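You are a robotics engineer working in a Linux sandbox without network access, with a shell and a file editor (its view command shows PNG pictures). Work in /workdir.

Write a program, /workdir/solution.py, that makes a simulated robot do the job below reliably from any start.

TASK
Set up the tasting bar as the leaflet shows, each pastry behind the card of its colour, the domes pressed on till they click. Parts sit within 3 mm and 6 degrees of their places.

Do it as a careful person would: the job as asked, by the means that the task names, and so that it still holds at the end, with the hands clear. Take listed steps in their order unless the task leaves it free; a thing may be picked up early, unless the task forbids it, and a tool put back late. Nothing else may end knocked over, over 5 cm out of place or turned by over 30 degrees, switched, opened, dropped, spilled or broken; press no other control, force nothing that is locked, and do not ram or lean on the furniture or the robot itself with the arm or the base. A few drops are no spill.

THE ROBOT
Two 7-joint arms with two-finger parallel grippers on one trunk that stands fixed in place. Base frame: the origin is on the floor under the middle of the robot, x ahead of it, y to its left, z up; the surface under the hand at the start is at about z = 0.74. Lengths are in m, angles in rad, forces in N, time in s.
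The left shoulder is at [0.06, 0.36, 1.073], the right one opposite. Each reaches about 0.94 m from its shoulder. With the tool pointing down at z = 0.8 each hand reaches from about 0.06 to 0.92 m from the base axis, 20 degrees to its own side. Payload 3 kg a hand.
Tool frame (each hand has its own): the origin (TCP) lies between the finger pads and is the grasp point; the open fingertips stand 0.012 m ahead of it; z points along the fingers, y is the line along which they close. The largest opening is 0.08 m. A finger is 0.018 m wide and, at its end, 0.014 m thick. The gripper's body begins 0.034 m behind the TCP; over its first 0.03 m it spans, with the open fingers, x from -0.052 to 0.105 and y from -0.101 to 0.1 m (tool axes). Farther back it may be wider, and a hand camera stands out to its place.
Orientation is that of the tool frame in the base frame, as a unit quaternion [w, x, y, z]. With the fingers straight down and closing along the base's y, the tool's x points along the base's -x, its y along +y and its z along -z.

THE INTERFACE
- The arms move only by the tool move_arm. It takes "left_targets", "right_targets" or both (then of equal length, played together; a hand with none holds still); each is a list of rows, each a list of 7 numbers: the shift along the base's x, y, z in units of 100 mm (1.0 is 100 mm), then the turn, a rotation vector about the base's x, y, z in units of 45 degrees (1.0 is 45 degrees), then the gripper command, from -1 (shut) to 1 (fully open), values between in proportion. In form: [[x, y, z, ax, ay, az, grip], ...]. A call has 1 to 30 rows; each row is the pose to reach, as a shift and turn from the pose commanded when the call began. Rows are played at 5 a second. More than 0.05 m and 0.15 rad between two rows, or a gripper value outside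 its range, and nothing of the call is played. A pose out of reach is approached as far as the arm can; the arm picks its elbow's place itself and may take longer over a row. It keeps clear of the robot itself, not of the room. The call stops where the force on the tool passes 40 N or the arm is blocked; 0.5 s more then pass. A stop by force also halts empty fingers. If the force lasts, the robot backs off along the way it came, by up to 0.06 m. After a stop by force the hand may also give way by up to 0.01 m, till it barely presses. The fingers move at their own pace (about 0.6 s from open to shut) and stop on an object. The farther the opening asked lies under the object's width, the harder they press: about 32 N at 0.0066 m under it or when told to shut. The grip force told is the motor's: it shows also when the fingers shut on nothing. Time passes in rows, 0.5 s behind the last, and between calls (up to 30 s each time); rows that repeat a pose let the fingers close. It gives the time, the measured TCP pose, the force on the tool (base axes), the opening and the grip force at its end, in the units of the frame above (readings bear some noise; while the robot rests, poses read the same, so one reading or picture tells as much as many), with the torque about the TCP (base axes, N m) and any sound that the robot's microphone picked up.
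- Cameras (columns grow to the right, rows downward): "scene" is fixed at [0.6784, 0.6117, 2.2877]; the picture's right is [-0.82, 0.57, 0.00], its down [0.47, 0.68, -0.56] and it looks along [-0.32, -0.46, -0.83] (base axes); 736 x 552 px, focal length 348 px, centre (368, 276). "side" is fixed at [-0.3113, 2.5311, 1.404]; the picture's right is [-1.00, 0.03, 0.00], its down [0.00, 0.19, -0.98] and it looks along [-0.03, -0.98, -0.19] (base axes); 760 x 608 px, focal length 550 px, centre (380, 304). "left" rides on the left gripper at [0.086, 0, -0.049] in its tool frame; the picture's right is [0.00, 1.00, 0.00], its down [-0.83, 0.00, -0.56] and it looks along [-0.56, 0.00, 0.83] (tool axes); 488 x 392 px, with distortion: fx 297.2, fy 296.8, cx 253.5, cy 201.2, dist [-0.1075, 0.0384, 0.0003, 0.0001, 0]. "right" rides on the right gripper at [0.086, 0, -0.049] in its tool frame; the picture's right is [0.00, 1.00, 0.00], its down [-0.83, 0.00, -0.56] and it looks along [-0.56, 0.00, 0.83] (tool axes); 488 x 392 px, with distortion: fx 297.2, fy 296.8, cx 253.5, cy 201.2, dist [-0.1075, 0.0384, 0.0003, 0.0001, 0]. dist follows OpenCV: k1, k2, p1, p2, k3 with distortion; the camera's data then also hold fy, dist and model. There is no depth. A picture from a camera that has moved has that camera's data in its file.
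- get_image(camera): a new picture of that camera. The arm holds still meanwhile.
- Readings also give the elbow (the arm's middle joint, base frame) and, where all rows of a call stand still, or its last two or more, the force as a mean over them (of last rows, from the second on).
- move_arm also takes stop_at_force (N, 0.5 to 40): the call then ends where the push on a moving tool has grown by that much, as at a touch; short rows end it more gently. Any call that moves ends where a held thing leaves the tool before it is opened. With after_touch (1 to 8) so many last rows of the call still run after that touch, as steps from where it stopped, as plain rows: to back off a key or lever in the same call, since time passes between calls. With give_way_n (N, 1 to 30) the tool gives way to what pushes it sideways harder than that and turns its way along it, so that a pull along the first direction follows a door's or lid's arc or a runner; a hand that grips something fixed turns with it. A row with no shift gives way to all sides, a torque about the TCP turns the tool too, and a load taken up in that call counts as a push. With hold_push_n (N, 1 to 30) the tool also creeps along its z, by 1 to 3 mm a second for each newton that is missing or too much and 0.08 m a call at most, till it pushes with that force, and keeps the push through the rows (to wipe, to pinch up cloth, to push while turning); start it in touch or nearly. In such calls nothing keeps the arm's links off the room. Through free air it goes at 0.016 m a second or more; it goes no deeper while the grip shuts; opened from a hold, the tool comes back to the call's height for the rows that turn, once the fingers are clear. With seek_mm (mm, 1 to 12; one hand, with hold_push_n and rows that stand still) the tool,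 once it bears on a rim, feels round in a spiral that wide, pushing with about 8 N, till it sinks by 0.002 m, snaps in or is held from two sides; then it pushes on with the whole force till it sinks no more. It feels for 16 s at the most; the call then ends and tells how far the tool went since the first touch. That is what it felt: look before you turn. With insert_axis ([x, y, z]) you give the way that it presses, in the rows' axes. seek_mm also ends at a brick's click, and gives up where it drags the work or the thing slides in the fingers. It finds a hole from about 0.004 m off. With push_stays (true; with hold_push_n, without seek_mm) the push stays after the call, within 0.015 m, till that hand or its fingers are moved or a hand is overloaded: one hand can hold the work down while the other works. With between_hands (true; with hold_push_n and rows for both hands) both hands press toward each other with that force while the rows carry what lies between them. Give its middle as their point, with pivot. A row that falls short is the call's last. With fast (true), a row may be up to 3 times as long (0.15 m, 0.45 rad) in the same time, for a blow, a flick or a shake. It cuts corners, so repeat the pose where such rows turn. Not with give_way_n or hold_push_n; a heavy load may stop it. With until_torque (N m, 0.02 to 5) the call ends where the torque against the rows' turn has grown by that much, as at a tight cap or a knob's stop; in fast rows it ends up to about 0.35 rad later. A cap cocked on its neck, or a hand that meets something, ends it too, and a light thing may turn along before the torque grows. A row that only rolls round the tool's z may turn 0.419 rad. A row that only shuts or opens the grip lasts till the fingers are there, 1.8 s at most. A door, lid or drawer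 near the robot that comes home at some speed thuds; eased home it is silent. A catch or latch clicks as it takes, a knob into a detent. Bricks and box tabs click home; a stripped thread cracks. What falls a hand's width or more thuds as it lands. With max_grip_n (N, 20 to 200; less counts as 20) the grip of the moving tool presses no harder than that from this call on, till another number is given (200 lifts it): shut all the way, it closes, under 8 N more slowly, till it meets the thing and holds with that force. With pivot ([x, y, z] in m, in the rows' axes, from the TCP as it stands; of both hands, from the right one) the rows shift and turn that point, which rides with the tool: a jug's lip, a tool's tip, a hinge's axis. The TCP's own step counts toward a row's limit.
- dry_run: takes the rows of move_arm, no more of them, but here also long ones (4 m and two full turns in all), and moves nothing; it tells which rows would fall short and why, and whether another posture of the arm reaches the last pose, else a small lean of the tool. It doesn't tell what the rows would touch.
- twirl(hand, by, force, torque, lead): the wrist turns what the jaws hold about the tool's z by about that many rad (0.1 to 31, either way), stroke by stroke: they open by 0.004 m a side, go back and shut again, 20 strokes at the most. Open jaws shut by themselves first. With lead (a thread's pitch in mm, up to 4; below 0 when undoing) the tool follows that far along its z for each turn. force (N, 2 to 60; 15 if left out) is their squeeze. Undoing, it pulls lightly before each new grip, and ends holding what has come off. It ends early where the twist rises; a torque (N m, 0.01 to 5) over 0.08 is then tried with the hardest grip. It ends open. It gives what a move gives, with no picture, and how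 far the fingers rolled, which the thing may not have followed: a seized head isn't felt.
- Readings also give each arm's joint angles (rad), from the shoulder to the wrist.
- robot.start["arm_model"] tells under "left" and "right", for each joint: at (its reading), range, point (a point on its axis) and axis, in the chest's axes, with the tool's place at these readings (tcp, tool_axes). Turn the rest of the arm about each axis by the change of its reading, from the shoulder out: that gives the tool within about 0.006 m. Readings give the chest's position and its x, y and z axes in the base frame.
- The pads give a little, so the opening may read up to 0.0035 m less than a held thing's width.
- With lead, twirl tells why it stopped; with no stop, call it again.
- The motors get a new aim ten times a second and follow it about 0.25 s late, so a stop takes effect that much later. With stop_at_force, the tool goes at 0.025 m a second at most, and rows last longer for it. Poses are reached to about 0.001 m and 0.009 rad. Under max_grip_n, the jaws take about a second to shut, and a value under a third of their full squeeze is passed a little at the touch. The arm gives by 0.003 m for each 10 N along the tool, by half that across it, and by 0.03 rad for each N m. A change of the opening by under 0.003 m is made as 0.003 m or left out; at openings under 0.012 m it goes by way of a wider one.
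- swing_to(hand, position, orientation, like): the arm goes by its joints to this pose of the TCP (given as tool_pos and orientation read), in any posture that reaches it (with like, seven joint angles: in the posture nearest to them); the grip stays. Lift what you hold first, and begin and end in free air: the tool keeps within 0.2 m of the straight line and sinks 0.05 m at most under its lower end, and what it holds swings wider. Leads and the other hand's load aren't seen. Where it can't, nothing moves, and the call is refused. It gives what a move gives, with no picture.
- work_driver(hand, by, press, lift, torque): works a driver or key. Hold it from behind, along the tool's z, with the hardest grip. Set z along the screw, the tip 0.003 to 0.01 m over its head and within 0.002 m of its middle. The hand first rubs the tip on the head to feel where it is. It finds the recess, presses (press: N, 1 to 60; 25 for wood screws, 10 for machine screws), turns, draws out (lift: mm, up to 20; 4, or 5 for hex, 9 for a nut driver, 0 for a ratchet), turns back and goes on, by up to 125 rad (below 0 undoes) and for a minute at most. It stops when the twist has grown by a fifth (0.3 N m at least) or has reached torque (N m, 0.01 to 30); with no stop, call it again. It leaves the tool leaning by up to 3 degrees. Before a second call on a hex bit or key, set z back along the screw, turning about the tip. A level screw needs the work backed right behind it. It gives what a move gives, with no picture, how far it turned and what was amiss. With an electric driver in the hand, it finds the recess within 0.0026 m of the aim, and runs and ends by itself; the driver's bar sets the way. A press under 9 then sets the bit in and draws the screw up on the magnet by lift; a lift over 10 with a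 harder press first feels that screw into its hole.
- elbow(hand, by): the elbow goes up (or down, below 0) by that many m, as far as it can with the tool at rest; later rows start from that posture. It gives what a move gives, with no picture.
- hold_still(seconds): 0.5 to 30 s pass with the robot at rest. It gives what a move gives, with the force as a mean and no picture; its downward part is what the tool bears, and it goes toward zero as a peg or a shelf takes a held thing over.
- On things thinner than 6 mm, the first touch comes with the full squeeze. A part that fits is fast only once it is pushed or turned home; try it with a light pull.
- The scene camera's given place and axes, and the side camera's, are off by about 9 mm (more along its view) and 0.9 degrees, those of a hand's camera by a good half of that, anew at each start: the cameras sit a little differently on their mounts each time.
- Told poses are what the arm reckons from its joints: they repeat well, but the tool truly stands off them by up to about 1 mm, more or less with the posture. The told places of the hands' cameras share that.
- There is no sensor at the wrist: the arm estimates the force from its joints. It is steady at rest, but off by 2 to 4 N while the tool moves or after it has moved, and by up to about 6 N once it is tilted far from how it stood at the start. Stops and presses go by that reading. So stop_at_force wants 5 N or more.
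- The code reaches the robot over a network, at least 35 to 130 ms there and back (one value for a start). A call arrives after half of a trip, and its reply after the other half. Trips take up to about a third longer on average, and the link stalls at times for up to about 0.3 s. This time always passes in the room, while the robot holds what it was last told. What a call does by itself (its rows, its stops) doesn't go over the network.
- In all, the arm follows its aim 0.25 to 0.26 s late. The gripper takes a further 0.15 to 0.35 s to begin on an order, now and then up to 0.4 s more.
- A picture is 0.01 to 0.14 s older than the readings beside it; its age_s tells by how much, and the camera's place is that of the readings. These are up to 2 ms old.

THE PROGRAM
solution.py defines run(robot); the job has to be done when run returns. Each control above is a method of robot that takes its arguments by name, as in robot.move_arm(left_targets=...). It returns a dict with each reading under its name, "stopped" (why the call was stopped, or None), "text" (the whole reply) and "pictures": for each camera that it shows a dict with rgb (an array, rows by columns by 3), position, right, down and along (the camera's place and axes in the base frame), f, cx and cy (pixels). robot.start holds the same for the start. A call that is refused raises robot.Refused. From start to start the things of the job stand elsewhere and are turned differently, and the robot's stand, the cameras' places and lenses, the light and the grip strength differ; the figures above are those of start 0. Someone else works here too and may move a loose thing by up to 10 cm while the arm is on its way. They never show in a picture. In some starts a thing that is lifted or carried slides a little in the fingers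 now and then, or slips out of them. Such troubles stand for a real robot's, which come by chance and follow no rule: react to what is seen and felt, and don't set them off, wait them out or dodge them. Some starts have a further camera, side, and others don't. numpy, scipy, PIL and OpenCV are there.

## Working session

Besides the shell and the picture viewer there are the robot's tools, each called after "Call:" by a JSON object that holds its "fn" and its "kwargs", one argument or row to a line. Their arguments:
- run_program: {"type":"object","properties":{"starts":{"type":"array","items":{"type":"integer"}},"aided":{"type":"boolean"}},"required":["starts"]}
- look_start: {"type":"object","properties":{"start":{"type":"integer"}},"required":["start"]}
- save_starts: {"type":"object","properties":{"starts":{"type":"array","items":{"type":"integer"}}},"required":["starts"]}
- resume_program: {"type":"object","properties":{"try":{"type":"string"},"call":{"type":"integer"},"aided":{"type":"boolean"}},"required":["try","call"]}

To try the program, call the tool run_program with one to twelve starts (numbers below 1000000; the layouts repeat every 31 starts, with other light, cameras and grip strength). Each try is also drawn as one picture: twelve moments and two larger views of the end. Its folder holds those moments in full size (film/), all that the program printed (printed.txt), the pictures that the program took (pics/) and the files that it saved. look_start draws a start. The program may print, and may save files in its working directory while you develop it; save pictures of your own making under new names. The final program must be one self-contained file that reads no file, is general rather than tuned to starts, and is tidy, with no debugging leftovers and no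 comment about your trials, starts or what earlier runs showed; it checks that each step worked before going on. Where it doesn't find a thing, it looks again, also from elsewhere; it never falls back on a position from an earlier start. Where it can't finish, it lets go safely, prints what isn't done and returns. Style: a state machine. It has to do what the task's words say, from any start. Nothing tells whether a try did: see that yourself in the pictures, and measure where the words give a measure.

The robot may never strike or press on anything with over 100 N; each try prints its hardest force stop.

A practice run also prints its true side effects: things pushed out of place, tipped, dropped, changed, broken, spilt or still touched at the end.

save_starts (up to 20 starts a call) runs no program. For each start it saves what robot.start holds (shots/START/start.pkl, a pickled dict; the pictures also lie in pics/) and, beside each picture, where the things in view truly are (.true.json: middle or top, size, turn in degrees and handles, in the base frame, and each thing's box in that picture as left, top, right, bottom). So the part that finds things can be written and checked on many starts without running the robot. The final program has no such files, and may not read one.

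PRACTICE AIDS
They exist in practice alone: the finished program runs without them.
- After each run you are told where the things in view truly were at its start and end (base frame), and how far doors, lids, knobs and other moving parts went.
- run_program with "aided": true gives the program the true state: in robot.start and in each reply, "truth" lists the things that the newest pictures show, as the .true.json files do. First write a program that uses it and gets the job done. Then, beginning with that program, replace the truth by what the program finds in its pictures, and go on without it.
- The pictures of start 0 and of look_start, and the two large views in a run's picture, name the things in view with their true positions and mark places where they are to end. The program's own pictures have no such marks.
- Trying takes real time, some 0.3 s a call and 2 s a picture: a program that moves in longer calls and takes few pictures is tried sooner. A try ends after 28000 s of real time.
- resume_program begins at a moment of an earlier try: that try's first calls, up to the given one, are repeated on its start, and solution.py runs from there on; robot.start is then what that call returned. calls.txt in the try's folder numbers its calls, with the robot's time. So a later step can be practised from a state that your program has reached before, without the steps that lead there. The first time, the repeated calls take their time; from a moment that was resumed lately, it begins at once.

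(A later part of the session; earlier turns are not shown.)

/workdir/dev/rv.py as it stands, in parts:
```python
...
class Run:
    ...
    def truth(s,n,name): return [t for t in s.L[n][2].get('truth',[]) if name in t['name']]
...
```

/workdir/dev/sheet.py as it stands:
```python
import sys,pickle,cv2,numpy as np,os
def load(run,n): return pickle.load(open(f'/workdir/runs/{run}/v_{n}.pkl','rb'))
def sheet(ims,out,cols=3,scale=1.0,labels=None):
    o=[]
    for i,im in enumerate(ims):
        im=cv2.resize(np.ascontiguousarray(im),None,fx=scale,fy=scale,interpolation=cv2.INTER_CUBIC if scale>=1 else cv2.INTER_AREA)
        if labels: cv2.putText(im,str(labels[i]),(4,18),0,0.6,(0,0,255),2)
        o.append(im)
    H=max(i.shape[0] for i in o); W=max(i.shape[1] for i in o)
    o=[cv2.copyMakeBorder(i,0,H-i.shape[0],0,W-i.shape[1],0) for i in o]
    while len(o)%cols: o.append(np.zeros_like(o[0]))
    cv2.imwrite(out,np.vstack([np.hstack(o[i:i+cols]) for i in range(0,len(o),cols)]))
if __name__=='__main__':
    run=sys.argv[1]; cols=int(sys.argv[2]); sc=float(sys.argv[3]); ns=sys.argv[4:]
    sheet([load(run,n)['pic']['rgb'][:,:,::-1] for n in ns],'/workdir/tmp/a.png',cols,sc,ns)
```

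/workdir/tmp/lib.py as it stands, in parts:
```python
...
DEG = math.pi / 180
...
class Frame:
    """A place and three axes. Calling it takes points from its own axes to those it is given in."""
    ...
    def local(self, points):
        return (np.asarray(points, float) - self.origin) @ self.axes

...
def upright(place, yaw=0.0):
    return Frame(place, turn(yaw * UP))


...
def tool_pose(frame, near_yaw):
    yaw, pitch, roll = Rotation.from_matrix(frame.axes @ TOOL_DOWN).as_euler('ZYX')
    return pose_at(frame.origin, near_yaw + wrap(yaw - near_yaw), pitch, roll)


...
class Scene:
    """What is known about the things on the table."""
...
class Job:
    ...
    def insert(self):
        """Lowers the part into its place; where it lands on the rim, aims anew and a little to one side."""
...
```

```bash
cd /workdir && cat dev/rv.py dev/ev.py dev/show.py dev/pic.py; ls runs | tail -15; ls runs/023_start5; cat tmp/do2.py
```

```text
"Replay helpers for v2 logs: R=Run(name); R.view(n) = View of the get_image call n; R.scene(n) = scene as known before call n; R.state(n)"
import sys; sys.path.insert(0,'/workdir/dev')
from runs import *
G=lib(); globals().update(G)
class Run:
    def __init__(s,run):
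        s.run=run; s.d=f'/workdir/runs/{run}'; s.L={}; s.rd={}; s.file={}; rd=None
        fs=iter(sorted([f for f in glob.glob(s.d+'/pics/*.png') if not os.path.basename(f).startswith('000')],key=lambda f:int(os.path.basename(f).split('_')[0])))
        for n,name,kw,r in log(run,False):
            if 'left_tool_pos' in r: rd=r
            s.L[n]=(name,kw,r); s.rd[n]=rd
            if name=='get_image': s.file[n]=next(fs,None)
        s.S=[]
        with open(s.d+'/scenes.pkl','rb') as f:
            while True:
                try: s.S.append(pickle.load(f))
                except EOFError: break
        s.cams={}
        for h,c in s.S[-1]['cams'].items():
            cam=Camera.__new__(Camera); cam.seat=Frame(*c[0]); cam.correction=c[1]; cam.table_tint=c[2]; s.cams[h]=cam
    def view(s,n):
        name,kw,r=s.L[n]; h=kw['camera']; p=dict(r['pictures'][h]); p['rgb']=cv2.imread(s.file[n])[:,:,::-1].copy()
        return View(p,s.cams[h],s.rd[n][h+'_grip_width'])
    def state(s,n): return next(x for x in s.S if x['n0']<n<=x['n1'])
    def before(s,n): return s.S[max(0,s.S.index(s.state(n))-1)] if False else s.S[max(0,[i for i,x in enumerate(s.S) if x['n0']<n<=x['n1']][0]-1)]
    def scene(s,n,after=False):
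        x=s.state(n) if after else s.before(n); sc=Scene(); F=lambda f:f and Frame(*f); sc.board=F(x['board']); sc.leaflet=F(x['leaflet'])
        for p,(f,k) in zip(sc.parts,x['parts']): p.frame=F(f); p.seat=None if k is None else sc.seats[k]
        sc.trodden=[np.array(f[0]) for f,k in s.S[0]['parts'] if f]; sc.note_holders(); return sc
    def looks(s,state=None,kind=None):
        names=[p.name for p in Scene().parts]
        return [n for n in s.file if n<=s.S[-1]['n1'] and (state is None or s.state(n)['state'] in state) and (kind is None or s.state(n)['part'] is not None and names[s.state(n)['part']] in kind)]
    def truth(s,n,name): return [t for t in s.L[n][2].get('truth',[]) if name in t['name']]
def show(ims,cols,scale=1.0,labels=None): sheet(ims,'/workdir/tmp/a.png',cols,scale,labels or ['']*len(ims))
"ev.py RUN.. : newest truth of each thing against its seat (mm)"
import sys; sys.path.insert(0,'/workdir/dev')
from rv import *
TN={'cup':'cup','pastry':'bak','card':'flav','rod':'rod','sign':'tasting sign','toothpick pot':'pot'}
for run in sys.argv[1:]:
    R=Run(run); ns=[n for n in R.L if R.L[n][2].get('truth')][::-1]
    B=[t for n in ns for t in R.truth(n,'board')][0]; board=upright((*B['centre'][:2],.74),B['yaw']*DEG); o=[]
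    for seat in list_seats():
        if seat.kind.name not in TN: continue
        at=board(seat.frame.origin); c=None
        for n in ns[:150]:
            c=[t for t in R.truth(n,TN[seat.kind.name]) if (seat.flavour or '') in t['name'] and apart(t['centre'],at)<.012]
            if c: break
        if not c: o.append(seat.kind.name[:2]+':--'); continue
        t=c[0]; d=(board.local(t['centre'])-seat.frame.origin)*1e3; dz=d[2]-{'cup':10,'pastry':12,'card':18,'rod':65.5,'sign':20,'toothpick pot':32}[seat.kind.name]
        o.append('%s:%.1f,%.1f'%(seat.kind.name[:2],d[0],d[1])+('z%.0f'%dz if abs(dz)>1.5 else '')+('t%d'%t['tilt'] if t['tilt']>2 else '')+('!' if math.hypot(*d[:2])>2.5 else ''))
    print(run,*o)
"show.py RUN a b [truth name] : calls a..b, compact (mm)"
import sys; sys.path.insert(0,'/workdir/dev')
from runs import *
run=sys.argv[1]; L=log(run,False); name=sys.argv[4] if len(sys.argv)>4 else None
mm=lambda v:' '.join('%.1f'%(x*1000) for x in v)
k=0
for n,c,kw,r in L:
    if c=='get_image': k+=1
    if not int(sys.argv[2])<=n<=int(sys.argv[3]) or c=='dry_run': continue
    tr=''
    if name: tr=' | '.join('%s t%s y%s'%(' '.join('%.0f'%(x*1000) for x in t['centre']),t['tilt'],t['yaw']) for t in r.get('truth',[]) if name in t['name'])
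    if c=='move_arm':
        h='left' if 'left_targets' in kw else 'right'; rows=kw[h+'_targets']; e=rows[-1]
        print(n,'%.0f'%r['t'],h[0],len(rows),*[v for k_,v in kw.items() if 'targets' not in k_],'d(%.1f %.1f %.1f)'%tuple(np.array(e[:3])*100),'@',mm(r[h+'_tool_pos']),'F',*r[h+'_ft_force'],'w%.1f g%.1f'%(r[h+'_grip_width']*1000,r[h+'_grasp_force']),(r['stopped'] or '').replace('stopped in ','').replace('the ','').replace(' hand','')[:42],r.get('heard') or '',tr)
    else: print(n,c,'#%d'%k if c=='get_image' else '',tr)
"pic.py RUN cols scale call.. : pictures of these calls -> tmp/a.png"
import sys; sys.path.insert(0,'/workdir/dev')
from runs import *
P={n:p for n,h,p,rd in pics(sys.argv[1])}; ns=[int(a) for a in sys.argv[4:]]
sheet([P[n]['rgb'][:,:,::-1].copy() for n in ns],'/workdir/tmp/a.png',int(sys.argv[2]),float(sys.argv[3]),[str(n) for n in ns])
020_start62
021_start0
021_start124
021_start155
022_start0
022_start1
022_start6
023_start1
023_start19
023_start23
023_start25
023_start28
023_start4
023_start5
023_start6
calls.txt
film
film.png
log.pkl
pics
printed.txt
scenes.pkl
solution.py
trace.txt
import sys; sys.path.insert(0,'/workdir/dev')
from rv import *
P=Scene().parts; S=list_seats()
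for run in sys.argv[1:]:
    R=Run(run)
    for i,x in enumerate(R.S):
        if x['state']=='insert' and P[x['part']].name=='dome' and R.S[i-2]['state']=='carry':
            se=S[x['seat']]; lv=upright((0,0,0),x['goal'][3]); a=R.S[i-1]; g=R.S[i-3]; ap=R.S[i-4]
            aim=(tool_frame(x['goal'])@Frame(*a['held'])).origin; o=[]
            for n in [n for n in R.file if a['n0']<n<=a['n1']]:
                sc=R.scene(n); v=R.view(n); cup=[p for p in sc.parts if p.seat is sc.seats[x['seat']-8]][0]
                f=fit_body([v],lambda e:np.vstack([edge_ring((0,0,0.0197),0.026,48,OFF_WHITE),edge_ring((0,0,0.0197),0.0233,48,-OFF_WHITE)]),cup.frame,(.002,.002,0,0,0,0),(6,3,2))
                o.append('cup(%.1f %.1f %.2f)'%(*lv.local(f.frame.origin-aim)[:2]*1e3,f.share))
            n1,n2=[n for n in R.file if ap['n0']<n<=g['n1']][:2]; lg=upright((0,0,0),g['goal'][3]); f1=Frame(*ap['parts'][x['part']][0]); fg=(tool_frame(g['goal'])@Frame(*g['held']))
            v=R.view(n2); f2=R.scene(n2).measure(P[x['part']],[v],f1); h=R.L[x['n1']][1]; hand='left' if 'left_targets' in h else 'right'
            print(run[-2:],x['n0'],hand[0],'p%.0f'%(x['goal'][4]/DEG),'left %.1f'%((R.L[x['n1']][2][hand+'_tool_pos'][2]-x['goal'][2])*1e3),*o,'grasp-appr (%.1f %.1f)'%tuple(lg.local(f2.frame.origin-f1.origin)[:2]*1e3),'held',np.round(Frame(*a['held']).origin*1e3,1),'tool err',np.round(lv.local(R.L[x['n0']+1][2][hand+'_tool_pos']-x['goal'][:3])[:2]*1e3,1))
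```

```bash
cd /workdir && for r in runs/022_start* runs/023_start*; do echo $r $(wc -l < $r/trace.txt) $(tail -1 $r/trace.txt | cut -d' ' -f1,2); grep -h 'slipped' $r/trace.txt | cut -c1-90; done; cat dev/runs.py | head -60
```

```text
runs/022_start0 197 786 1057
139 207 grasp > SURVEY green_pastry l M(0.3,0.3 0.83 83) H(0.0,1.6 p-0.3 0.05 4) !!slipped
runs/022_start1 597 3948 5012
181 265 carry > SURVEY cup l H(0.1,0.6 p0.0 0.07 4) !!slipped out
249 360 carry > SURVEY cup l H(0.3,1.1 p-0.0 0.15 9) !!slipped out
777 1094 aim > SURVEY dome r H(0.2,0.7 p0.1 0.92 12) left4.9 H(0.0,0.0 p0.0 0.00 0) !!slip
3395 4254 carry > SURVEY yellow_card r H(-2.5,-0.5 p-0.5 0.49 34) !!slipped out
3857 4877 grasp > SURVEY rod l M(1.1,-0.6 0.75 90) H(1.3,0.1 p0.5 0.46 37) !!slipped out
runs/022_start6 286 1323 1645
500 654 carry > SURVEY yellow_card r H(-1.3,0.9 p-1.0 0.55 37) !!slipped out
runs/023_start1 190 693 977
603 855 carry > SURVEY sign r H(-0.1,-0.1 p0.1 y0.1 0.00 0) !!slipped out
runs/023_start19 193 895 1237
60 95 carry > SURVEY cup l H(1.2,0.0 p-1.0 y0.0 0.12 7) !!slipped out
212 315 grasp > SURVEY purple_pastry l M(-0.2,-0.0 0.76 76) H(1.2,-10.6 p-0.3 y0.0 0.29 27
327 474 grasp > SURVEY brown_pastry l M(0.2,-0.0 0.88 88) H(0.1,0.0 p-0.1 y-0.0 0.06 5) !!
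838 1161 carry > SURVEY rod r H(-0.1,-0.0 p0.0 y-0.0 0.01 1) !!slipped out
runs/023_start23 192 703 948
runs/023_start25 279 1228 1578
runs/023_start28 240 1265 1705
1112 1502 grasp > SURVEY rod l M(0.2,0.2 0.86 103) H(0.2,-0.0 p-0.1 y-0.0 0.85 72) !!slipp
runs/023_start4 202 875 1246
171 264 grasp > SURVEY green_pastry l M(1.0,0.7 0.72 72) H(-0.0,0.0 p0.0 y0.0 0.00 0) !!sl
runs/023_start5 230 1047 1396
runs/023_start6 197 829 1098
61 94 carry > SURVEY cup l H(-0.8,0.0 p0.5 y0.0 0.12 6) !!slipped out
153 214 carry > SURVEY cup l H(0.4,0.0 p-0.0 y0.0 0.07 4) !!slipped out
248 339 aim > SURVEY cup l H(0.3,-0.0 p-1.0 y-0.0 0.89 55) B(0.1,0.4 0.93 143) H(-0.1,-5.2
import pickle,cv2,numpy as np,glob,os,sys,json
sys.path.insert(0,'/workdir/dev')
from sheet import sheet
def lib():
    g={}
    exec(compile(''.join(open(f).read() for f in sorted(glob.glob('/workdir/dev/src/*.py'))),'/workdir/tmp/lib.py','exec'),g)
    open('/workdir/tmp/lib.py','w').write(''.join(open(f).read() for f in sorted(glob.glob('/workdir/dev/src/*.py'))))
    return g
def log(run,rgb=True):
    d=run if '/' in run else f'/workdir/runs/{run}'; o=[]
    fs=iter(sorted([f for f in glob.glob(d+'/pics/*.png') if not os.path.basename(f).startswith('000')],key=lambda f:int(os.path.basename(f).split('_')[0])))
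    with open(d+'/log.pkl','rb') as f:
        while True:
            try: n,name,kw,r=pickle.load(f)
            except EOFError: break
            if rgb:
                for c,p in r['pictures'].items():
                    fn=f'{d}/pics/000_{c}.png' if name=='start' else (next(fs) if name=='get_image' else '')
                    if os.path.exists(fn): p['rgb']=cv2.imread(fn)[:,:,::-1].copy(); p['file']=os.path.basename(fn)
            o.append((n,name,kw,r))
    return o
def pics(run):
    "list of (n, hand, picture, readings)"
    o=[];rd=None
    for n,name,kw,r in log(run):
        if 'left_tool_pos' in r: rd=r
        if name=='get_image': o.append((n,kw['camera'],r['pictures'][kw['camera']],rd))
    return o
def truth(start):
    th={}
    for f in glob.glob(f'/workdir/shots/{start%31}/pics/*.true.json'):
        for t in json.load(open(f))['things']: th[(t['name'],tuple(t['centre']))]=t
    return list(th.values())
if __name__=='__main__':
    run=sys.argv[1]; cols=int(sys.argv[2]); sc=float(sys.argv[3]); ns=[int(a) for a in sys.argv[4:]]
    fs=sorted(glob.glob(f'/workdir/runs/{run}/pics/*.png'),key=lambda f:int(os.path.basename(f).split('_')[0]))
    num=lambda f:int(os.path.basename(f).split('_')[0])
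    if len(ns)==2 and ns[1]<0: fs=[f for f in fs if ns[0]<=num(f)<=-ns[1]]
    else: fs=[f for f in fs if (num(f) in ns if ns else num(f)>0)]
    sheet([cv2.imread(f) for f in fs],'/workdir/tmp/a.png',cols,sc,[os.path.basename(f)[:-4] for f in fs])
def survey(G,run,n=None):
    L=log(run); st=L[0][3]; cams={}; views={'left':[],'right':[]}
    for h in views:
        w,x,y,z=st[h+'_orientation']; cams[h]=G['Camera'](st['pictures'][h],G['Frame'](st[h+'_tool_pos'],G['Rotation'].from_quat([x,y,z,w]).as_matrix()))
    for k,h,p,rd in pics(run)[:n]: views[h].append(G['View'](p,cams[h],rd[h+'_grip_width']))
    return cams,views
SURV=lambda: sorted(glob.glob('/workdir/runs/00[67]_start*'),key=lambda r:int(r.split('start')[1]))

def calibrated(G,run,n=12):
    cams,views=survey(G,run,n)
    for h in views:
        cams[h].correction[:3]=G['find_pads'](views[h])
        for v in views[h]: v.update()
    b=G['spot_board'](views['left']+views['right']); fits={h:G['calibrate'](views[h],b) for h in views}
    return cams,views,fits
def bgr(v,gain=150): return np.clip(v.colour[:,:,::-1]*gain,0,255).astype(np.uint8).copy()
def draw(v,outline,frame,scale=2,crop=None,col=(0,0,255)):
    im=bgr(v); im=cv2.resize(im,None,fx=scale,fy=scale,interpolation=cv2.INTER_CUBIC); px=(v.project(frame(outline[:,:3]))+0.5)*scale-0.5
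    for q in px: cv2.circle(im,tuple(np.clip(q,-9999,9999).round().astype(int).tolist()),1,col,-1)
    if crop:
```

```bash
cd /workdir && python3 tmp/do2.py 023_start{1,4,5,6,19,23,25,28} 022_start0 2>&1 | cut -c1-170
```

```text
t1 301 l p-0 left 3.6 cup(0.2 0.5 0.85) cup(0.4 0.4 0.77) grasp-appr (-1.0 0.0) held [-0.4  0.  41. ] tool err [0.5 0.7]
t1 332 l p-0 left 3.7 cup(0.6 1.1 0.77) cup(0.6 1.1 0.70) grasp-appr (-1.5 0.1) held [ 0.6  0.  41.6] tool err [0.2 0.5]
t1 364 r p0 left 0.0 cup(0.1 -1.1 0.88) cup(0.3 -0.9 0.81) grasp-appr (-0.3 -0.0) held [ 0.1 -0.1 48.4] tool err [-0.3 -0. ]
t1 399 r p-0 left -0.1 cup(-0.1 0.4 0.85) cup(-0.1 0.5 0.65) grasp-appr (-0.0 0.2) held [-0.3 -0.  42.1] tool err [ 0.5 -0.6]
t4 318 r p-0 left 0.2 cup(0.4 0.1 0.89) cup(0.3 -0.4 0.83) grasp-appr (0.0 0.0) held [-0.   0.  41.8] tool err [ 0.4 -0.4]
t4 348 r p1 left 0.1 cup(0.3 0.0 0.85) cup(0.4 0.1 0.65) grasp-appr (-0.5 -0.2) held [-2.9  0.  41.5] tool err [-0.  -0.7]
t4 379 r p0 left 4.2 cup(0.1 0.5 0.86) cup(-0.0 0.0 0.80) grasp-appr (-0.5 -0.1) held [-0.   0.  41.4] tool err [-0.1  0.3]
t4 411 r p0 left 0.5 cup(-0.5 0.4 0.90) cup(-0.1 0.4 0.79) grasp-appr (-0.8 -0.1) held [-0.9 -0.  41.5] tool err [-0.2  0.6]
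t5 302 r p-0 left 2.6 cup(0.1 -0.9 0.89) cup(0.2 -0.6 0.89) grasp-appr (-0.6 0.4) held [ 0.4  0.  41.5] tool err [-0.1 -0.1]
t5 330 r p0 left 0.6 cup(0.4 0.9 0.90) cup(0.7 0.8 0.91) grasp-appr (0.2 -0.1) held [-0.2  0.  40.5] tool err [ 0.  -0.2]
t5 366 l p0 left 3.1 cup(-0.7 0.6 0.84) cup(0.2 0.4 0.51) grasp-appr (-0.3 -0.1) held [ 0.2 -0.  42.3] tool err [0.2 0.2]
t6 444 r p-0 left 3.3 cup(-0.5 -0.7 0.84) cup(-0.1 -0.5 0.67) grasp-appr (-0.2 0.3) held [ 0.2  0.  41.8] tool err [-0.5  0.3]
t6 474 r p-0 left 0.4 cup(0.6 0.8 0.86) cup(0.2 0.4 0.79) grasp-appr (-0.4 0.1) held [ 0.   0.  41.4] tool err [0.7 0.3]
t6 501 r p-0 left 0.0 cup(0.2 -0.3 0.84) cup(0.4 -0.1 0.78) grasp-appr (0.5 -0.3) held [-0.1  0.  41.5] tool err [-0.1  0.1]
t6 534 l p1 left 2.8 cup(0.8 0.5 0.89) cup(0.8 0.4 0.79) grasp-appr (0.6 -0.1) held [-1.6  0.1 42.6] tool err [-0.5  0.8]
19 431 l p0 left 0.9 cup(-0.3 0.2 0.80) cup(-0.3 0.3 0.68) grasp-appr (-0.2 -0.0) held [ 0.2  0.  41.3] tool err [-0.1  0.5]
19 462 l p-0 left 0.4 cup(1.8 -0.3 0.86) cup(1.1 -0.3 0.81) grasp-appr (-0.5 -0.2) held [ 0.2  0.  40.9] tool err [-0.5  0.3]
19 491 l p-10 left 3.4 cup(0.9 0.6 0.92) cup(0.7 0.7 0.74) grasp-appr (-0.7 0.2) held [ 7.1  0.  42.7] tool err [-0.   0.3]
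19 526 r p34 left -0.4 cup(-0.5 1.1 0.83) cup(-0.4 0.9 0.69) grasp-appr (-0.4 0.0) held [-31.1  -0.1  45.9] tool err [-0.4  0.1]
23 310 r p0 left 1.0 cup(1.0 0.3 0.88) cup(1.2 0.4 0.86) grasp-appr (0.1 0.4) held [ 0.7  0.  40.9] tool err [-0.5  0.2]
23 344 r p0 left 8.2 cup(0.1 0.2 0.90) cup(0.5 0.1 0.90) cup(1.5 0.2 0.82) grasp-appr (0.0 -0.3) held [-0.6 -0.  33.4] tool err [0.2 0.1]
23 378 l p-0 left 1.5 cup(0.3 -0.1 0.88) cup(0.6 0.0 0.59) grasp-appr (0.1 0.0) held [ 1.8  0.1 41.4] tool err [ 0.4 -0.2]
25 403 r p-1 left 0.2 cup(0.7 0.2 0.90) cup(0.6 0.2 0.61) grasp-appr (0.1 -0.3) held [ 2.4 -0.  41.5] tool err [ 0.3 -0.2]
25 431 r p-0 left 0.6 cup(-0.2 -0.7 0.85) cup(-0.3 -0.7 0.55) grasp-appr (-0.2 0.1) held [ 0.6  0.  41.9] tool err [-0.4  0. ]
25 460 r p-0 left 3.7 cup(0.4 -1.1 0.94) cup(0.5 -0.8 0.65) grasp-appr (-1.3 0.2) held [ 0.2  0.  41.6] tool err [0.3 0.2]
25 488 r p-10 left 3.5 cup(-0.4 0.7 0.76) cup(-0.4 0.2 0.51) grasp-appr (-0.1 -0.2) held [ 7.6  0.  41.8] tool err [0.1 0.2]
28 430 r p-0 left 0.2 cup(0.8 -0.6 0.89) cup(0.8 -0.8 0.64) grasp-appr (0.5 -0.0) held [ 0.3  0.  41.8] tool err [ 0.4 -0. ]
28 457 r p-0 left -0.1 cup(0.9 -1.6 0.83) cup(0.9 -1.5 0.78) grasp-appr (-0.6 -0.4) held [ 0.5  0.  41.4] tool err [-0.2  0.5]
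28 490 l p-0 left 0.4 cup(0.6 -0.3 0.84) cup(0.8 -0.3 0.89) grasp-appr (-0.8 0.1) held [ 0.5  0.  41.3] tool err [0.  0.2]
t0 297 l p0 left 0.7 cup(1.0 -0.5 0.86) cup(1.0 -0.3 0.88) grasp-appr (0.0 0.0) held [-0.2  0.  41.6] tool err [0.2 0.4]
t0 331 r p0 left 0.2 cup(0.2 0.2 0.88) cup(0.5 0.2 0.58) grasp-appr (0.5 -0.0) held [-0.2  0.  41.4] tool err [-0.2 -0. ]
t0 360 r p0 left 3.7 cup(1.1 0.3 0.86) cup(1.3 0.4 0.62) grasp-appr (1.3 0.1) held [-0.5  0.  40.6] tool err [ 0.3 -0.4]
t0 400 r p-10 left 3.1 cup(0.7 -0.2 0.83) cup(0.5 -0.1 0.52) grasp-appr (0.2 0.2) held [ 7.2  0.  42.6] tool err [-0.2 -0. ]
```

```bash
cd /workdir && cat dev/press.py; python3 dev/show.py 023_start4 379 392 bak | cut -c1-110; python3 dev/show.py 023_start4 411 421 | cut -c1-110;  python3 dev/show.py 023_start28 457 466 | cut -c1-110
```

```text
"press.py RUN.. : dome presses: offsets of dome and cup, forces, pastry shift"
import sys; sys.path.insert(0,'/workdir/dev')
from rv import *
P=Scene().parts; S=list_seats()
for run in sys.argv[1:]:
    R=Run(run)
    for i,x in enumerate(R.S):
        if x['state']=='press':
            se=S[x['seat']]; n0=R.S[i-1]['n0']+1; r=R.L[n0][2]; h='left' if 'left_targets' in R.L[n0][1] else 'right'; lv=upright((0,0,0),x['goal'][3])
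            at=Frame(*x['board'])(se.frame.origin); near=lambda n,k:min(R.truth(n,k),key=lambda t:apart(t['centre'],at),default=None)
            cup,dome,pa=near(n0,'cup'),near(n0,'dome'),near(n0,'bak'); pb=near(x['n1'],'bak')
            d=lv.local(np.array(dome['centre'])-cup['centre'])*1e3 if dome else [np.nan]*2
            f=' '.join('%.1f:%.0f%s%s'%((R.L[n][2][h+'_tool_pos'][2]-x['goal'][2])*1e3,R.L[n][2][h+'_ft_force'][2],'/t%d'%near(n,'cup')['tilt'] if near(n,'cup')['tilt'] else '','*' if R.L[n][2].get('heard') else '') for n in range(x['n0'],x['n1']))
            print(run[-2:],x['n0'],'p%.0f'%(x['goal'][4]/DEG),'d(%.1f %.1f)t%s'%(d[0],d[1],dome and dome['tilt']),'moved %.1f'%(apart(pa['centre'],pb['centre'])*1e3),f)
379 get_image #93 622 -97 779 t0 y94.0 | 617 -23 779 t0 y94.0 | 611 59 779 t0 y94.0 | 606 133 779 t0 y95.0
380 545 r 2 d(-0.3 -1.4 -0.9) @ 617.5 -21.3 828.4 F 0.3 1.1 0.3 w14.3 g43.3   622 -97 779 t0 y94.0 | 617 -23 7
381 546 r 5 6.0 d(0.1 -0.3 -9.0) @ 618.2 -22.0 823.5 F -0.1 1.2 2.1 w14.3 g42.6 row 5 (right): force on tool c
382 548 r 3 6.0 d(-0.6 0.4 -4.1) @ 617.8 -21.7 823.6 F 0.5 0.6 1.3 w14.3 g43.2 row 3 (right): force on tool ch
383 549 r 3 d(-0.0 -0.0 -1.5) @ 617.8 -21.6 823.5 F 0.6 0.6 3.3 w14.3 g44.0   622 -97 779 t0 y94.0 | 617 -22 7
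384 550 r 3 d(-0.0 -0.0 -1.5) @ 617.8 -21.8 823.3 F 0.8 1.8 6.7 w14.3 g43.1   622 -97 779 t0 y94.0 | 617 -22 7
385 552 r 3 d(-0.0 -0.0 -1.5) @ 617.9 -21.8 823.2 F 1.5 1.4 8.7 w14.3 g42.8   622 -97 779 t0 y94.0 | 617 -22 7
386 553 r 3 d(-0.0 -0.0 -1.5) @ 618.5 -21.9 823.1 F -0.1 0.5 12.7 w14.3 g42.5   622 -97 779 t0 y94.0 | 617 -22
387 554 r 3 d(-0.0 -0.0 -1.5) @ 618.7 -21.9 823.0 F -0.2 0.2 14.2 w14.3 g43.6   622 -97 779 t0 y94.0 | 617 -22
388 556 r 3 d(-0.0 -0.0 -1.5) @ 618.9 -21.8 822.4 F -0.5 0.1 15.6 w14.3 g43.0   622 -97 779 t0 y94.0 | 617 -22
389 557 r 3 d(-0.0 -0.0 -1.5) @ 619.8 -22.2 822.0 F 0.3 -1.7 19.2 w14.3 g43.3   622 -97 779 t0 y94.0 | 617 -22
390 558 r 3 d(-0.0 -0.0 -1.5) @ 618.5 -21.2 818.1 F -4.3 -1.6 14.6 w14.3 g43.2  snap 622 -97 779 t0 y94.0 | 61
391 559 r 3 d(0.0 0.0 3.8) @ 618.0 -21.2 818.1 F -1.0 -0.2 6.9 w14.3 g42.5   622 -97 779 t0 y94.0 | 618 -22 77
392 561 r 3 d(0.0 0.0 0.0) @ 618.0 -21.3 818.3 F -1.1 -0.3 1.0 w23.4 g0.0   622 -97 779 t0 y94.0 | 618 -22 779
411 get_image #99 
412 590 r 2 d(-1.5 -0.0 -0.5) @ 606.5 135.0 828.5 F -0.1 -1.5 -0.8 w14.3 g42.5   
413 592 r 5 6.0 d(0.2 -0.6 -9.0) @ 606.8 134.4 823.5 F -1.2 0.5 -0.8 w14.3 g43.4 row 5 (right): force on tool 
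414 593 r 2 6.0 d(-0.1 -0.0 -4.0) @ 606.6 133.8 820.0 F -0.5 1.4 0.0 w14.3 g42.7   
415 594 r 3 d(-0.0 -0.0 -1.5) @ 606.8 134.0 819.8 F -1.0 0.8 3.3 w14.3 g43.5   
416 596 r 3 d(-0.0 -0.0 -1.5) @ 607.0 134.1 819.7 F -0.5 1.6 4.8 w14.3 g43.5   
417 597 r 3 d(-0.0 -0.0 -1.5) @ 607.1 134.0 819.7 F -0.7 1.4 6.4 w14.3 g42.8   
418 598 r 3 d(-0.0 -0.0 -1.5) @ 607.3 134.3 819.5 F -1.5 0.6 9.8 w14.3 g43.1   
419 600 r 3 d(-0.0 -0.0 -1.5) @ 607.6 134.5 819.5 F -1.8 0.4 11.4 w14.3 g42.9   
420 601 r 3 d(-0.0 -0.0 -1.5) @ 607.7 134.9 819.4 F -2.3 -1.4 14.8 w14.3 g43.4   
421 602 r 3 d(-0.0 -0.0 -1.5) @ 607.8 134.7 819.3 F -2.4 -0.1 16.0 w14.3 g43.1   
457 get_image #112 
458 624 r 2 d(-0.2 0.7 -1.1) @ 626.8 154.7 828.4 F -0.7 0.4 -0.2 w14.6 g32.1   
459 625 r 5 6.0 d(0.5 -0.2 -9.0) @ 627.6 153.9 819.3 F -1.0 0.2 -0.2 w14.6 g32.0   
460 626 r 3 d(-0.0 -0.0 -1.5) @ 627.6 154.0 819.1 F -0.9 0.3 2.3 w14.6 g32.1   
461 628 r 3 d(-0.0 -0.0 -1.5) @ 627.8 154.3 819.0 F -1.9 -0.5 5.7 w14.6 g32.5   
462 629 r 3 d(-0.0 -0.0 -1.5) @ 628.2 154.8 819.2 F -2.2 -0.8 7.4 w14.6 g32.3   
463 630 r 3 d(-0.0 -0.0 -1.5) @ 628.1 154.9 819.1 F -1.6 -0.6 10.1 w14.6 g32.1   
464 631 r 3 d(-0.0 -0.0 -1.5) @ 628.2 155.0 819.0 F -2.1 -1.2 11.7 w14.6 g31.9   
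465 632 r 3 d(-0.0 -0.0 -1.5) @ 628.3 155.1 819.0 F -2.6 -1.7 13.4 w14.6 g31.8   
466 634 r 3 d(-0.0 -0.0 -1.5) @ 628.8 155.1 818.7 F -3.7 -2.6 16.5 w14.6 g32.0   
```

```bash
cd /workdir && cat dev/past.py; python3 dev/past.py 023_start{1,4,5,6,19,23,25,28} 2>&1 | cut -c1-190
```

```text
"past.py RUN.. : pastry offsets (tool x, closing y) before release, after it, at the end"
import sys; sys.path.insert(0,'/workdir/dev')
from rv import *
for run in sys.argv[1:]:
    R=Run(run); P=Scene().parts; S=list_seats(); tr=open(R.d+'/trace.txt').read().split('\n')
    for i,x in enumerate(R.S):
        if x['state']=='release' and P[x['part']].name=='pastry' and x['seat'] is not None:
            p=P[x['part']]; o=[]; lv=upright((0,0,0),x['goal'][3])
            for n in (x['n0'],x['n0']+1,x['n1']+1,max(m for m in R.L if R.truth(m,p.flavour+' bak'))):
                B=R.truth(n,'board'); T=R.truth(n,p.flavour+' bak')
                if not B or not T: o.append('?'); continue
                board=upright((*B[0]['centre'][:2],.74),B[0]['yaw']*DEG); d=lv.local(T[0]['centre']-board(S[x['seat']].frame.origin))*1e3
                o.append('(%.1f %.1f %.0f t%d)'%(d[0],d[1],d[2]-12,T[0]['tilt']))
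            print(run[-2:],x['n0'],p.flavour[:2],'p%.0f'%(x['goal'][4]/DEG),*o,tr[i-2].split('H(')[-1].split(')')[0],'|',tr[i+1].split('M(')[-1])
t1 160 ye p-20 (-3.1 -1.3 6 t0) (-2.4 -0.6 0 t0) (-2.4 -0.6 0 t0) (4.5 1.5 0 t0) 0.2,0.0 p-0.1 y0.0 0.70 62 | -1.6,-1.9 0.96 72)
t1 183 br p-20 (-2.9 1.0 7 t0) (-2.9 1.0 0 t0) (-2.9 1.0 0 t0) (-1.7 1.8 0 t0) 0.4,0.0 p-0.0 y0.0 0.83 74 | 0.6,2.2 0.97 73)
t1 232 gr p-20 (-2.9 1.0 6 t0) (-4.0 0.2 0 t0) (-4.0 0.2 0 t0) (-3.8 1.2 0 t0) 0.2,-0.0 p0.3 y-0.0 0.88 78 | -1.0,3.6 1.00 74)
t1 281 pu p28 (-1.0 -0.4 6 t0) (-1.0 -0.4 0 t0) (-1.0 -0.4 0 t0) (-0.3 -1.1 0 t0) 0.6,0.0 p0.5 y-0.0 0.97 85 | 0.5,0.7 1.00 81)
t4 164 br p-10 (-1.5 0.3 6 t0) (-1.5 0.3 0 t0) (-1.5 0.3 0 t0) (-0.1 0.3 0 t0) 0.9,0.0 p-0.5 y0.0 0.69 63 | -0.6,-1.0 0.96 74)
t4 250 ye p-10 (-1.1 0.9 6 t0) (-1.2 -1.1 0 t0) (-1.2 -1.1 0 t0) (-0.2 -0.2 0 t0) 1.3,0.0 p0.0 y-0.0 0.82 73 | -0.3,-1.1 0.95 72)
t4 273 pu p-10 (-3.4 0.2 6 t0) (-4.0 -0.6 0 t0) (-4.0 -0.6 0 t0) (-3.4 0.2 0 t0) 0.1,0.0 p-0.1 y0.0 0.75 68 | -2.4,2.2 0.99 76)
t4 296 gr p-11 (-3.1 0.1 7 t1) (-3.1 0.1 0 t0) (-3.1 0.1 0 t0) (-3.1 0.1 0 t0) 0.1,-0.0 p0.1 y0.0 0.81 73 | -1.3,2.6 0.89 67)
t5 158 ye p-10 (-2.8 0.6 7 t1) (-3.1 -0.7 0 t0) (-3.1 -0.7 0 t0) (-2.6 0.7 0 t0) 0.4,0.0 p-0.4 y0.0 0.77 67 | -1.9,1.3 0.91 69)
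t5 181 br p-20 (-4.0 -0.6 7 t0) (-3.0 -0.8 0 t0) (-3.0 -0.8 0 t0) (3.6 -0.6 0 t0) 0.4,0.0 p-0.1 y0.0 0.78 69 | -2.8,-0.5 0.95 71)
t5 204 gr p-20 (-4.3 -0.5 6 t0) (-3.4 -1.7 0 t0) (-3.4 -1.7 0 t0) (-2.9 1.8 0 t0) -0.3,-0.0 p0.3 y0.0 0.89 78 | -0.3,3.0 0.99 74)
t6 352 ye p0 (-0.7 0.4 6 t1) (-0.7 0.4 0 t0) (-0.7 0.4 0 t0) (-0.7 0.4 0 t0) 0.0,0.0 p-0.0 y0.0 0.91 79 | -0.9,-0.3 0.99 75)
t6 375 gr p-10 (1.2 -0.8 6 t0) (0.4 -0.2 0 t0) (0.4 -0.2 0 t0) (-2.4 -0.5 0 t0) 0.9,0.0 p0.1 y0.0 0.82 71 | 1.1,0.2 1.00 74)
t6 398 br p-0 (0.4 -0.4 7 t1) (0.4 -0.4 0 t0) (0.4 -0.4 0 t0) (2.8 -2.3 0 t0) 0.9,0.0 p-0.1 y-0.0 0.80 68 | 0.7,-0.3 0.97 75)
t6 421 pu p-10 (-4.5 0.0 7 t1) (-0.9 0.4 0 t0) (-0.9 0.4 0 t0) (-1.4 -0.5 0 t0) -0.0,-0.0 p0.0 y-0.0 0.85 75 | -0.5,1.2 0.88 66)
19 205 gr p0 (-0.0 0.0 7 t0) (-0.0 0.0 0 t0) (-0.0 0.0 0 t0) (2.7 -1.6 0 t0) 1.2,0.0 p0.2 y0.0 0.84 74 | -0.5,0.4 1.00 77)
19 297 ye p0 (-0.2 -1.0 6 t0) (-0.2 -1.0 0 t0) (-0.2 -1.0 0 t0) (0.7 -1.5 0 t0) 1.4,-0.0 p-0.1 y-0.0 0.89 78 | 1.0,-0.2 0.96 73)
19 320 pu p10 (-0.3 0.1 5 t0) (-0.3 0.1 0 t0) (-0.3 0.1 0 t0) (0.7 -0.2 0 t0) 0.9,0.0 p0.5 y0.0 0.86 74 | 0.1,0.7 0.77 60)
19 411 br p0 (1.0 0.2 5 t0) (0.8 1.2 0 t0) (0.8 1.2 0 t0) (2.0 0.4 0 t0) -1.3,0.0 p0.7 y-0.0 0.66 57 | 1.7,1.0 0.83 63)
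23 242 gr p0 (0.8 -0.4 6 t0) (0.8 -0.4 0 t0) (0.8 -0.4 0 t0) (1.6 -1.0 0 t0) -0.7,-0.0 p0.9 y0.0 0.66 31 | -0.1,-0.0 1.00 77)
23 265 pu p-0 (1.4 0.1 6 t0) (1.4 0.1 0 t0) (1.4 0.1 0 t0) (1.8 2.3 0 t0) 0.9,0.0 p1.3 y-0.0 0.71 39 | 0.9,0.9 0.87 67)
23 288 ye p0 (0.6 0.9 6 t0) (0.0 0.1 0 t0) (0.0 0.1 0 t0) (2.2 -0.3 0 t0) -0.3,0.0 p0.3 y-0.0 0.77 44 | 0.1,-0.2 0.97 75)
25 213 pu p0 (-0.8 -0.7 6 t0) (-0.8 -0.7 0 t0) (-0.8 -0.7 0 t0) (-1.5 -2.7 0 t0) -0.4,-0.0 p0.5 y-0.0 0.81 71 | 0.5,1.5 0.99 75)
25 239 gr p0 (-0.4 -1.1 7 t0) (1.1 -2.5 0 t0) (1.1 -2.5 0 t0) (-1.7 -2.3 0 t0) -0.4,-0.0 p0.3 y-0.0 0.92 81 | -0.8,1.2 1.00 76)
25 265 ye p-0 (0.8 -0.8 5 t1) (0.8 -0.8 0 t0) (0.8 -0.8 0 t0) (0.1 -0.6 0 t0) -0.2,0.0 p0.0 y0.0 0.77 68 | -0.8,0.5 0.92 72)
25 288 br p0 (-0.9 -0.4 6 t1) (-0.9 -0.4 0 t0) (-0.9 -0.4 0 t0) (-2.7 1.7 0 t0) 0.1,-0.0 p-0.2 y-0.0 0.82 71 | 0.5,0.9 0.83 65)
28 158 ye p35 (0.5 -1.0 7 t0) (0.5 -1.0 0 t0) (0.5 -1.0 0 t0) (-0.3 -1.6 0 t0) -0.7,0.0 p0.8 y0.0 0.90 79 | -0.1,0.4 0.88 72)
28 181 br p28 (-1.4 1.0 6 t0) (-1.4 1.0 0 t0) (-1.4 1.0 0 t0) (-0.5 0.5 0 t0) -0.8,-0.0 p0.3 y0.0 0.79 69 | 0.9,0.2 0.90 72)
28 231 gr p42 (-1.2 -1.1 7 t0) (-1.0 -2.5 0 t0) (-1.0 -2.5 0 t0) (-1.0 -2.5 0 t0) -0.7,0.0 p1.0 y-0.0 0.95 84 | -1.2,-0.4 0.99 86)
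```

```bash
cd /workdir && cat > dev/slid.py <<'EOF'
"slid.py RUN.. : true moves of held parts in level tool axes (mm), from the closing on"
import sys; sys.path.insert(0,'/workdir/dev')
from rv import *
TN={'cup':'cup','pastry':'bak','card':'flav','rod':'rod','sign':'tasting sign','toothpick pot':'pot','dome':'dome'}
P=Scene().parts
for run in sys.argv[1:]:
    R=Run(run); tot=0
    for i,x in enumerate(R.S):
        if x['state']!='grasp': continue
        p=P[x['part']]; ns=[n for n in R.file if x['n0']<n<=x['n1']]
        if len(ns)<2: continue
        h=R.L[ns[0]][1]['camera']; tot+=1
        def tool(n): rd=R.rd[n]; return Frame(rd[h+'_tool_pos'],Rotation.from_quat(np.roll(rd[h+'_orientation'],-1)).as_matrix())
        j=i+1
        while j<len(R.S) and R.S[j]['state'] in('carry','aim'): j+=1
        out=[]; ref=None; big=False
        for n in range(ns[1]-2,R.S[j-1]['n1']+1):
            T=[t for t in R.truth(n,TN[p.name]) if (p.flavour or '') in t['name']]
            if not T or R.L[n][0]!='move_arm': continue
            tl=tool(n); lv=upright(tl.origin,tool_pose(tl,0)[3]); t=min(T,key=lambda t:np.linalg.norm(t['centre']-tl.origin)); d=lv.local(t['centre'])*1e3
            if ref is None: ref=d
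            e=d-ref
            if np.linalg.norm(e)>25: out.append('%d:GONE'%n); big=True; break
            if np.linalg.norm(e)>2.2 or t['tilt']>2:
                big=True; s='(%.0f %.0f %.0f t%d)'%(*e,t['tilt'])
                if not out or out[-1].split(':')[1]!=s: out.append('%d:%s'%(n,s))
        if big and len(out)<9: print(run[2]+run[9:],str(p),'p%.0f'%(x['goal'][4]/DEG),'lift',ns[1]-1,*out[:4])
EOF
python3 dev/slid.py 023_start{1,4,5,6,19,23,25,28} 022_start{0,6} 2>&1 | cut -c1-150
```

```text
31 cup p0 lift 82 85:(0 0 -6 t0) 87:(0 0 -6 t1)
31 dome p0 lift 294 294:GONE
31 dome p0 lift 357 362:GONE
31 dome p0 lift 392 392:GONE
31 brown card p-10 lift 454 457:(-0 -1 0 t3) 459:(-1 -1 0 t3) 460:(-0 -0 -0 t3)
31 yellow card p-10 lift 498 503:(-1 0 -0 t3) 504:(-1 0 0 t3)
31 sign p0 lift 602 605:GONE
34 green pastry p-10 lift 178 178:GONE
36 cup p0 lift 60 63:GONE
36 cup p0 lift 152 155:GONE
36 cup p0 lift 245 250:GONE
36 cup p0 lift 317 317:(0 1 -6 t0) 320:(0 0 -6 t1) 322:(1 0 -6 t1) 323:(1 -0 -6 t1)
319 cup p0 lift 59 62:GONE
319 purple pastry p10 lift 219 219:GONE
319 brown pastry p0 lift 334 334:GONE
319 rod p0 lift 837 840:GONE
323 dome p0 lift 334 340:GONE
323 dome p0 lift 371 371:GONE
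325 yellow card p-10 lift 725 728:(-1 -0 0 t3)
325 yellow card p10 lift 848 847:(0 0 0 t4) 848:(0 -0 0 t4) 851:(-1 0 -1 t4) 853:(-0 -0 -1 t4)
325 rod p-10 lift 1150 1155:(1 -1 -2 t1)
328 dome p0 lift 423 423:GONE
328 dome p0 lift 450 450:GONE
328 purple card p-10 lift 515 515:(-0 0 -11 t1) 518:(1 -0 -11 t3) 520:(1 0 -11 t3) 521:(1 -1 -11 t2)
328 yellow card p-10 lift 768 771:(-1 -1 -0 t3)
328 rod p0 lift 1118 1118:(0 1 -20 t0) 1120:(-1 1 -20 t0)
20 green pastry p0 lift 146 146:GONE
26 dome p0 lift 240 240:GONE
26 dome p0 lift 268 268:GONE
26 yellow card p-10 lift 499 502:GONE
26 green card p-10 lift 777 776:(0 0 0 t5) 777:(-1 -0 0 t5) 783:(-1 0 0 t3)
26 yellow card p-10 lift 799 798:(0 0 0 t4) 799:(0 -0 -0 t4) 802:(-1 -0 -0 t4) 804:(-0 -0 -0 t3)
```

```bash
cd /workdir && grep -h brown_card runs/023_start5/trace.txt | cut -c1-200 | head -24; grep -h brown_card runs/023_start28/trace.txt | cut -c1-200 | head -12
```

```text
377 509 choose > APPROACH brown_card r cost 6 yaw 4>-3 pitch -10 Seat
377 521 approach > GRASP brown_card r M(-0.4,-1.1 0.95 57) M(4.0,-1.4 0.45 26) M(0.6,1.1 0.31 18) M(-1.2,-0.1 0.67 41)
384 530 grasp > CARRY brown_card r M(1.4,0.6 0.73 44) H(-0.0,0.0 p0.9 y0.1 0.90 64)
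391 535 carry > AIM brown_card r
393 538 aim > INSERT brown_card r H(0.0,-0.0 p0.1 y-0.1 0.90 64) B(0.6,0.4 0.96 156) H(-0.3,-0.0 p0.6 y-0.0 0.62 44) B(0.3,1.0 0.92 85)
397 544 insert > AIM brown_card r left10.0
401 544 aim > INSERT brown_card r H(-5.8,1.6 p1.4 y-0.4 0.86 61) B(0.1,0.7 0.93 77)
402 549 insert > AIM brown_card r left13.6
406 549 aim > INSERT brown_card r H(-0.5,0.2 p2.1 y-0.7 0.74 53) B(0.2,0.8 0.90 81)
407 554 insert > AIM brown_card r left11.7
411 554 aim > INSERT brown_card r H(-0.6,0.1 p1.6 y-0.3 0.65 47) B(0.3,0.9 0.89 79)
412 558 insert > AIM brown_card r left11.6
416 558 aim > INSERT brown_card r H(-0.4,0.1 p1.3 y-0.7 0.57 41) B(0.3,0.7 0.84 75)
417 563 insert > AIM brown_card r left11.1
421 563 aim > INSERT brown_card r H(-11.6,3.2 p1.7 y-0.5 0.66 46) B(0.1,0.9 0.84 70)
422 568 insert > AIM brown_card r left14.0
426 568 aim > INSERT brown_card r H(-15.3,4.0 p2.0 y-0.1 0.51 35) B(0.5,0.8 0.81 64)
427 572 insert > AIM brown_card r left15.7
431 572 aim > INSERT brown_card r H(0.0,0.0 p0.1 y0.7 0.35 25) B(0.6,2.4 0.78 62)
432 577 insert > AIM brown_card r left12.1
436 577 aim > INSERT brown_card r H(-0.1,0.0 p0.1 y0.4 0.36 26) B(0.9,2.6 0.75 54)
437 582 insert > AIM brown_card r left11.6
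441 582 aim > PUT_BACK brown_card r H(-0.2,-1.8 p-0.2 y0.5 0.45 33) B(0.9,4.6 0.79 61) !!the board is not where it was
442 582 put_back > CARRY brown_card r
527 720 choose > APPROACH brown_card r cost 6 yaw -2>-4 pitch -10 Seat
527 725 approach > GRASP brown_card r M(0.4,-0.0 0.42 25) M(1.5,-3.8 0.42 25) M(1.5,0.2 0.40 23) M(3.2,-4.9 0.45 26) M(0.4,9.5 0.34 20)
531 735 grasp > CARRY brown_card r M(-2.4,-1.0 0.61 36) H(-0.0,0.0 p-0.6 y-1.0 0.46 33)
538 739 carry > AIM brown_card r
540 743 aim > INSERT brown_card r H(0.1,0.0 p0.4 y-2.2 0.53 39) B(0.1,1.0 0.92 129) H(-1.8,0.0 p1.8 y-0.3 0.63 46) B(-0.1,0.9 0.88 75)
544 748 insert > AIM brown_card r left12.2
548 748 aim > INSERT brown_card r H(0.7,-0.0 p-0.3 y-1.8 0.63 46) B(0.1,1.7 0.86 73)
549 753 insert > AIM brown_card r left11.2
553 753 aim > INSERT brown_card r H(-0.4,0.0 p0.9 y0.4 0.77 57) B(-0.2,1.0 0.84 70)
554 758 insert > AIM brown_card r left11.5
558 758 aim > INSERT brown_card r H(0.5,0.0 p-0.3 y-0.9 0.58 43) B(-0.0,1.2 0.84 71)
559 762 insert > AIM brown_card r left11.5
```

```bash
cd /workdir && python3 dev/pic.py 023_start5 3 1.0 378 385 392 397 402 422 && python3 dev/show.py 023_start5 394 402 "brown flav" | cut -c1-140
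```

```text
Traceback (most recent call last):
  File "/workdir/dev/pic.py", line 5, in <module>
    sheet([P[n]['rgb'][:,:,::-1].copy() for n in ns],'/workdir/tmp/a.png',int(sys.argv[2]),float(sys.argv[3]),[str(n) for n in ns])
           ~^^^
KeyError: 378
```

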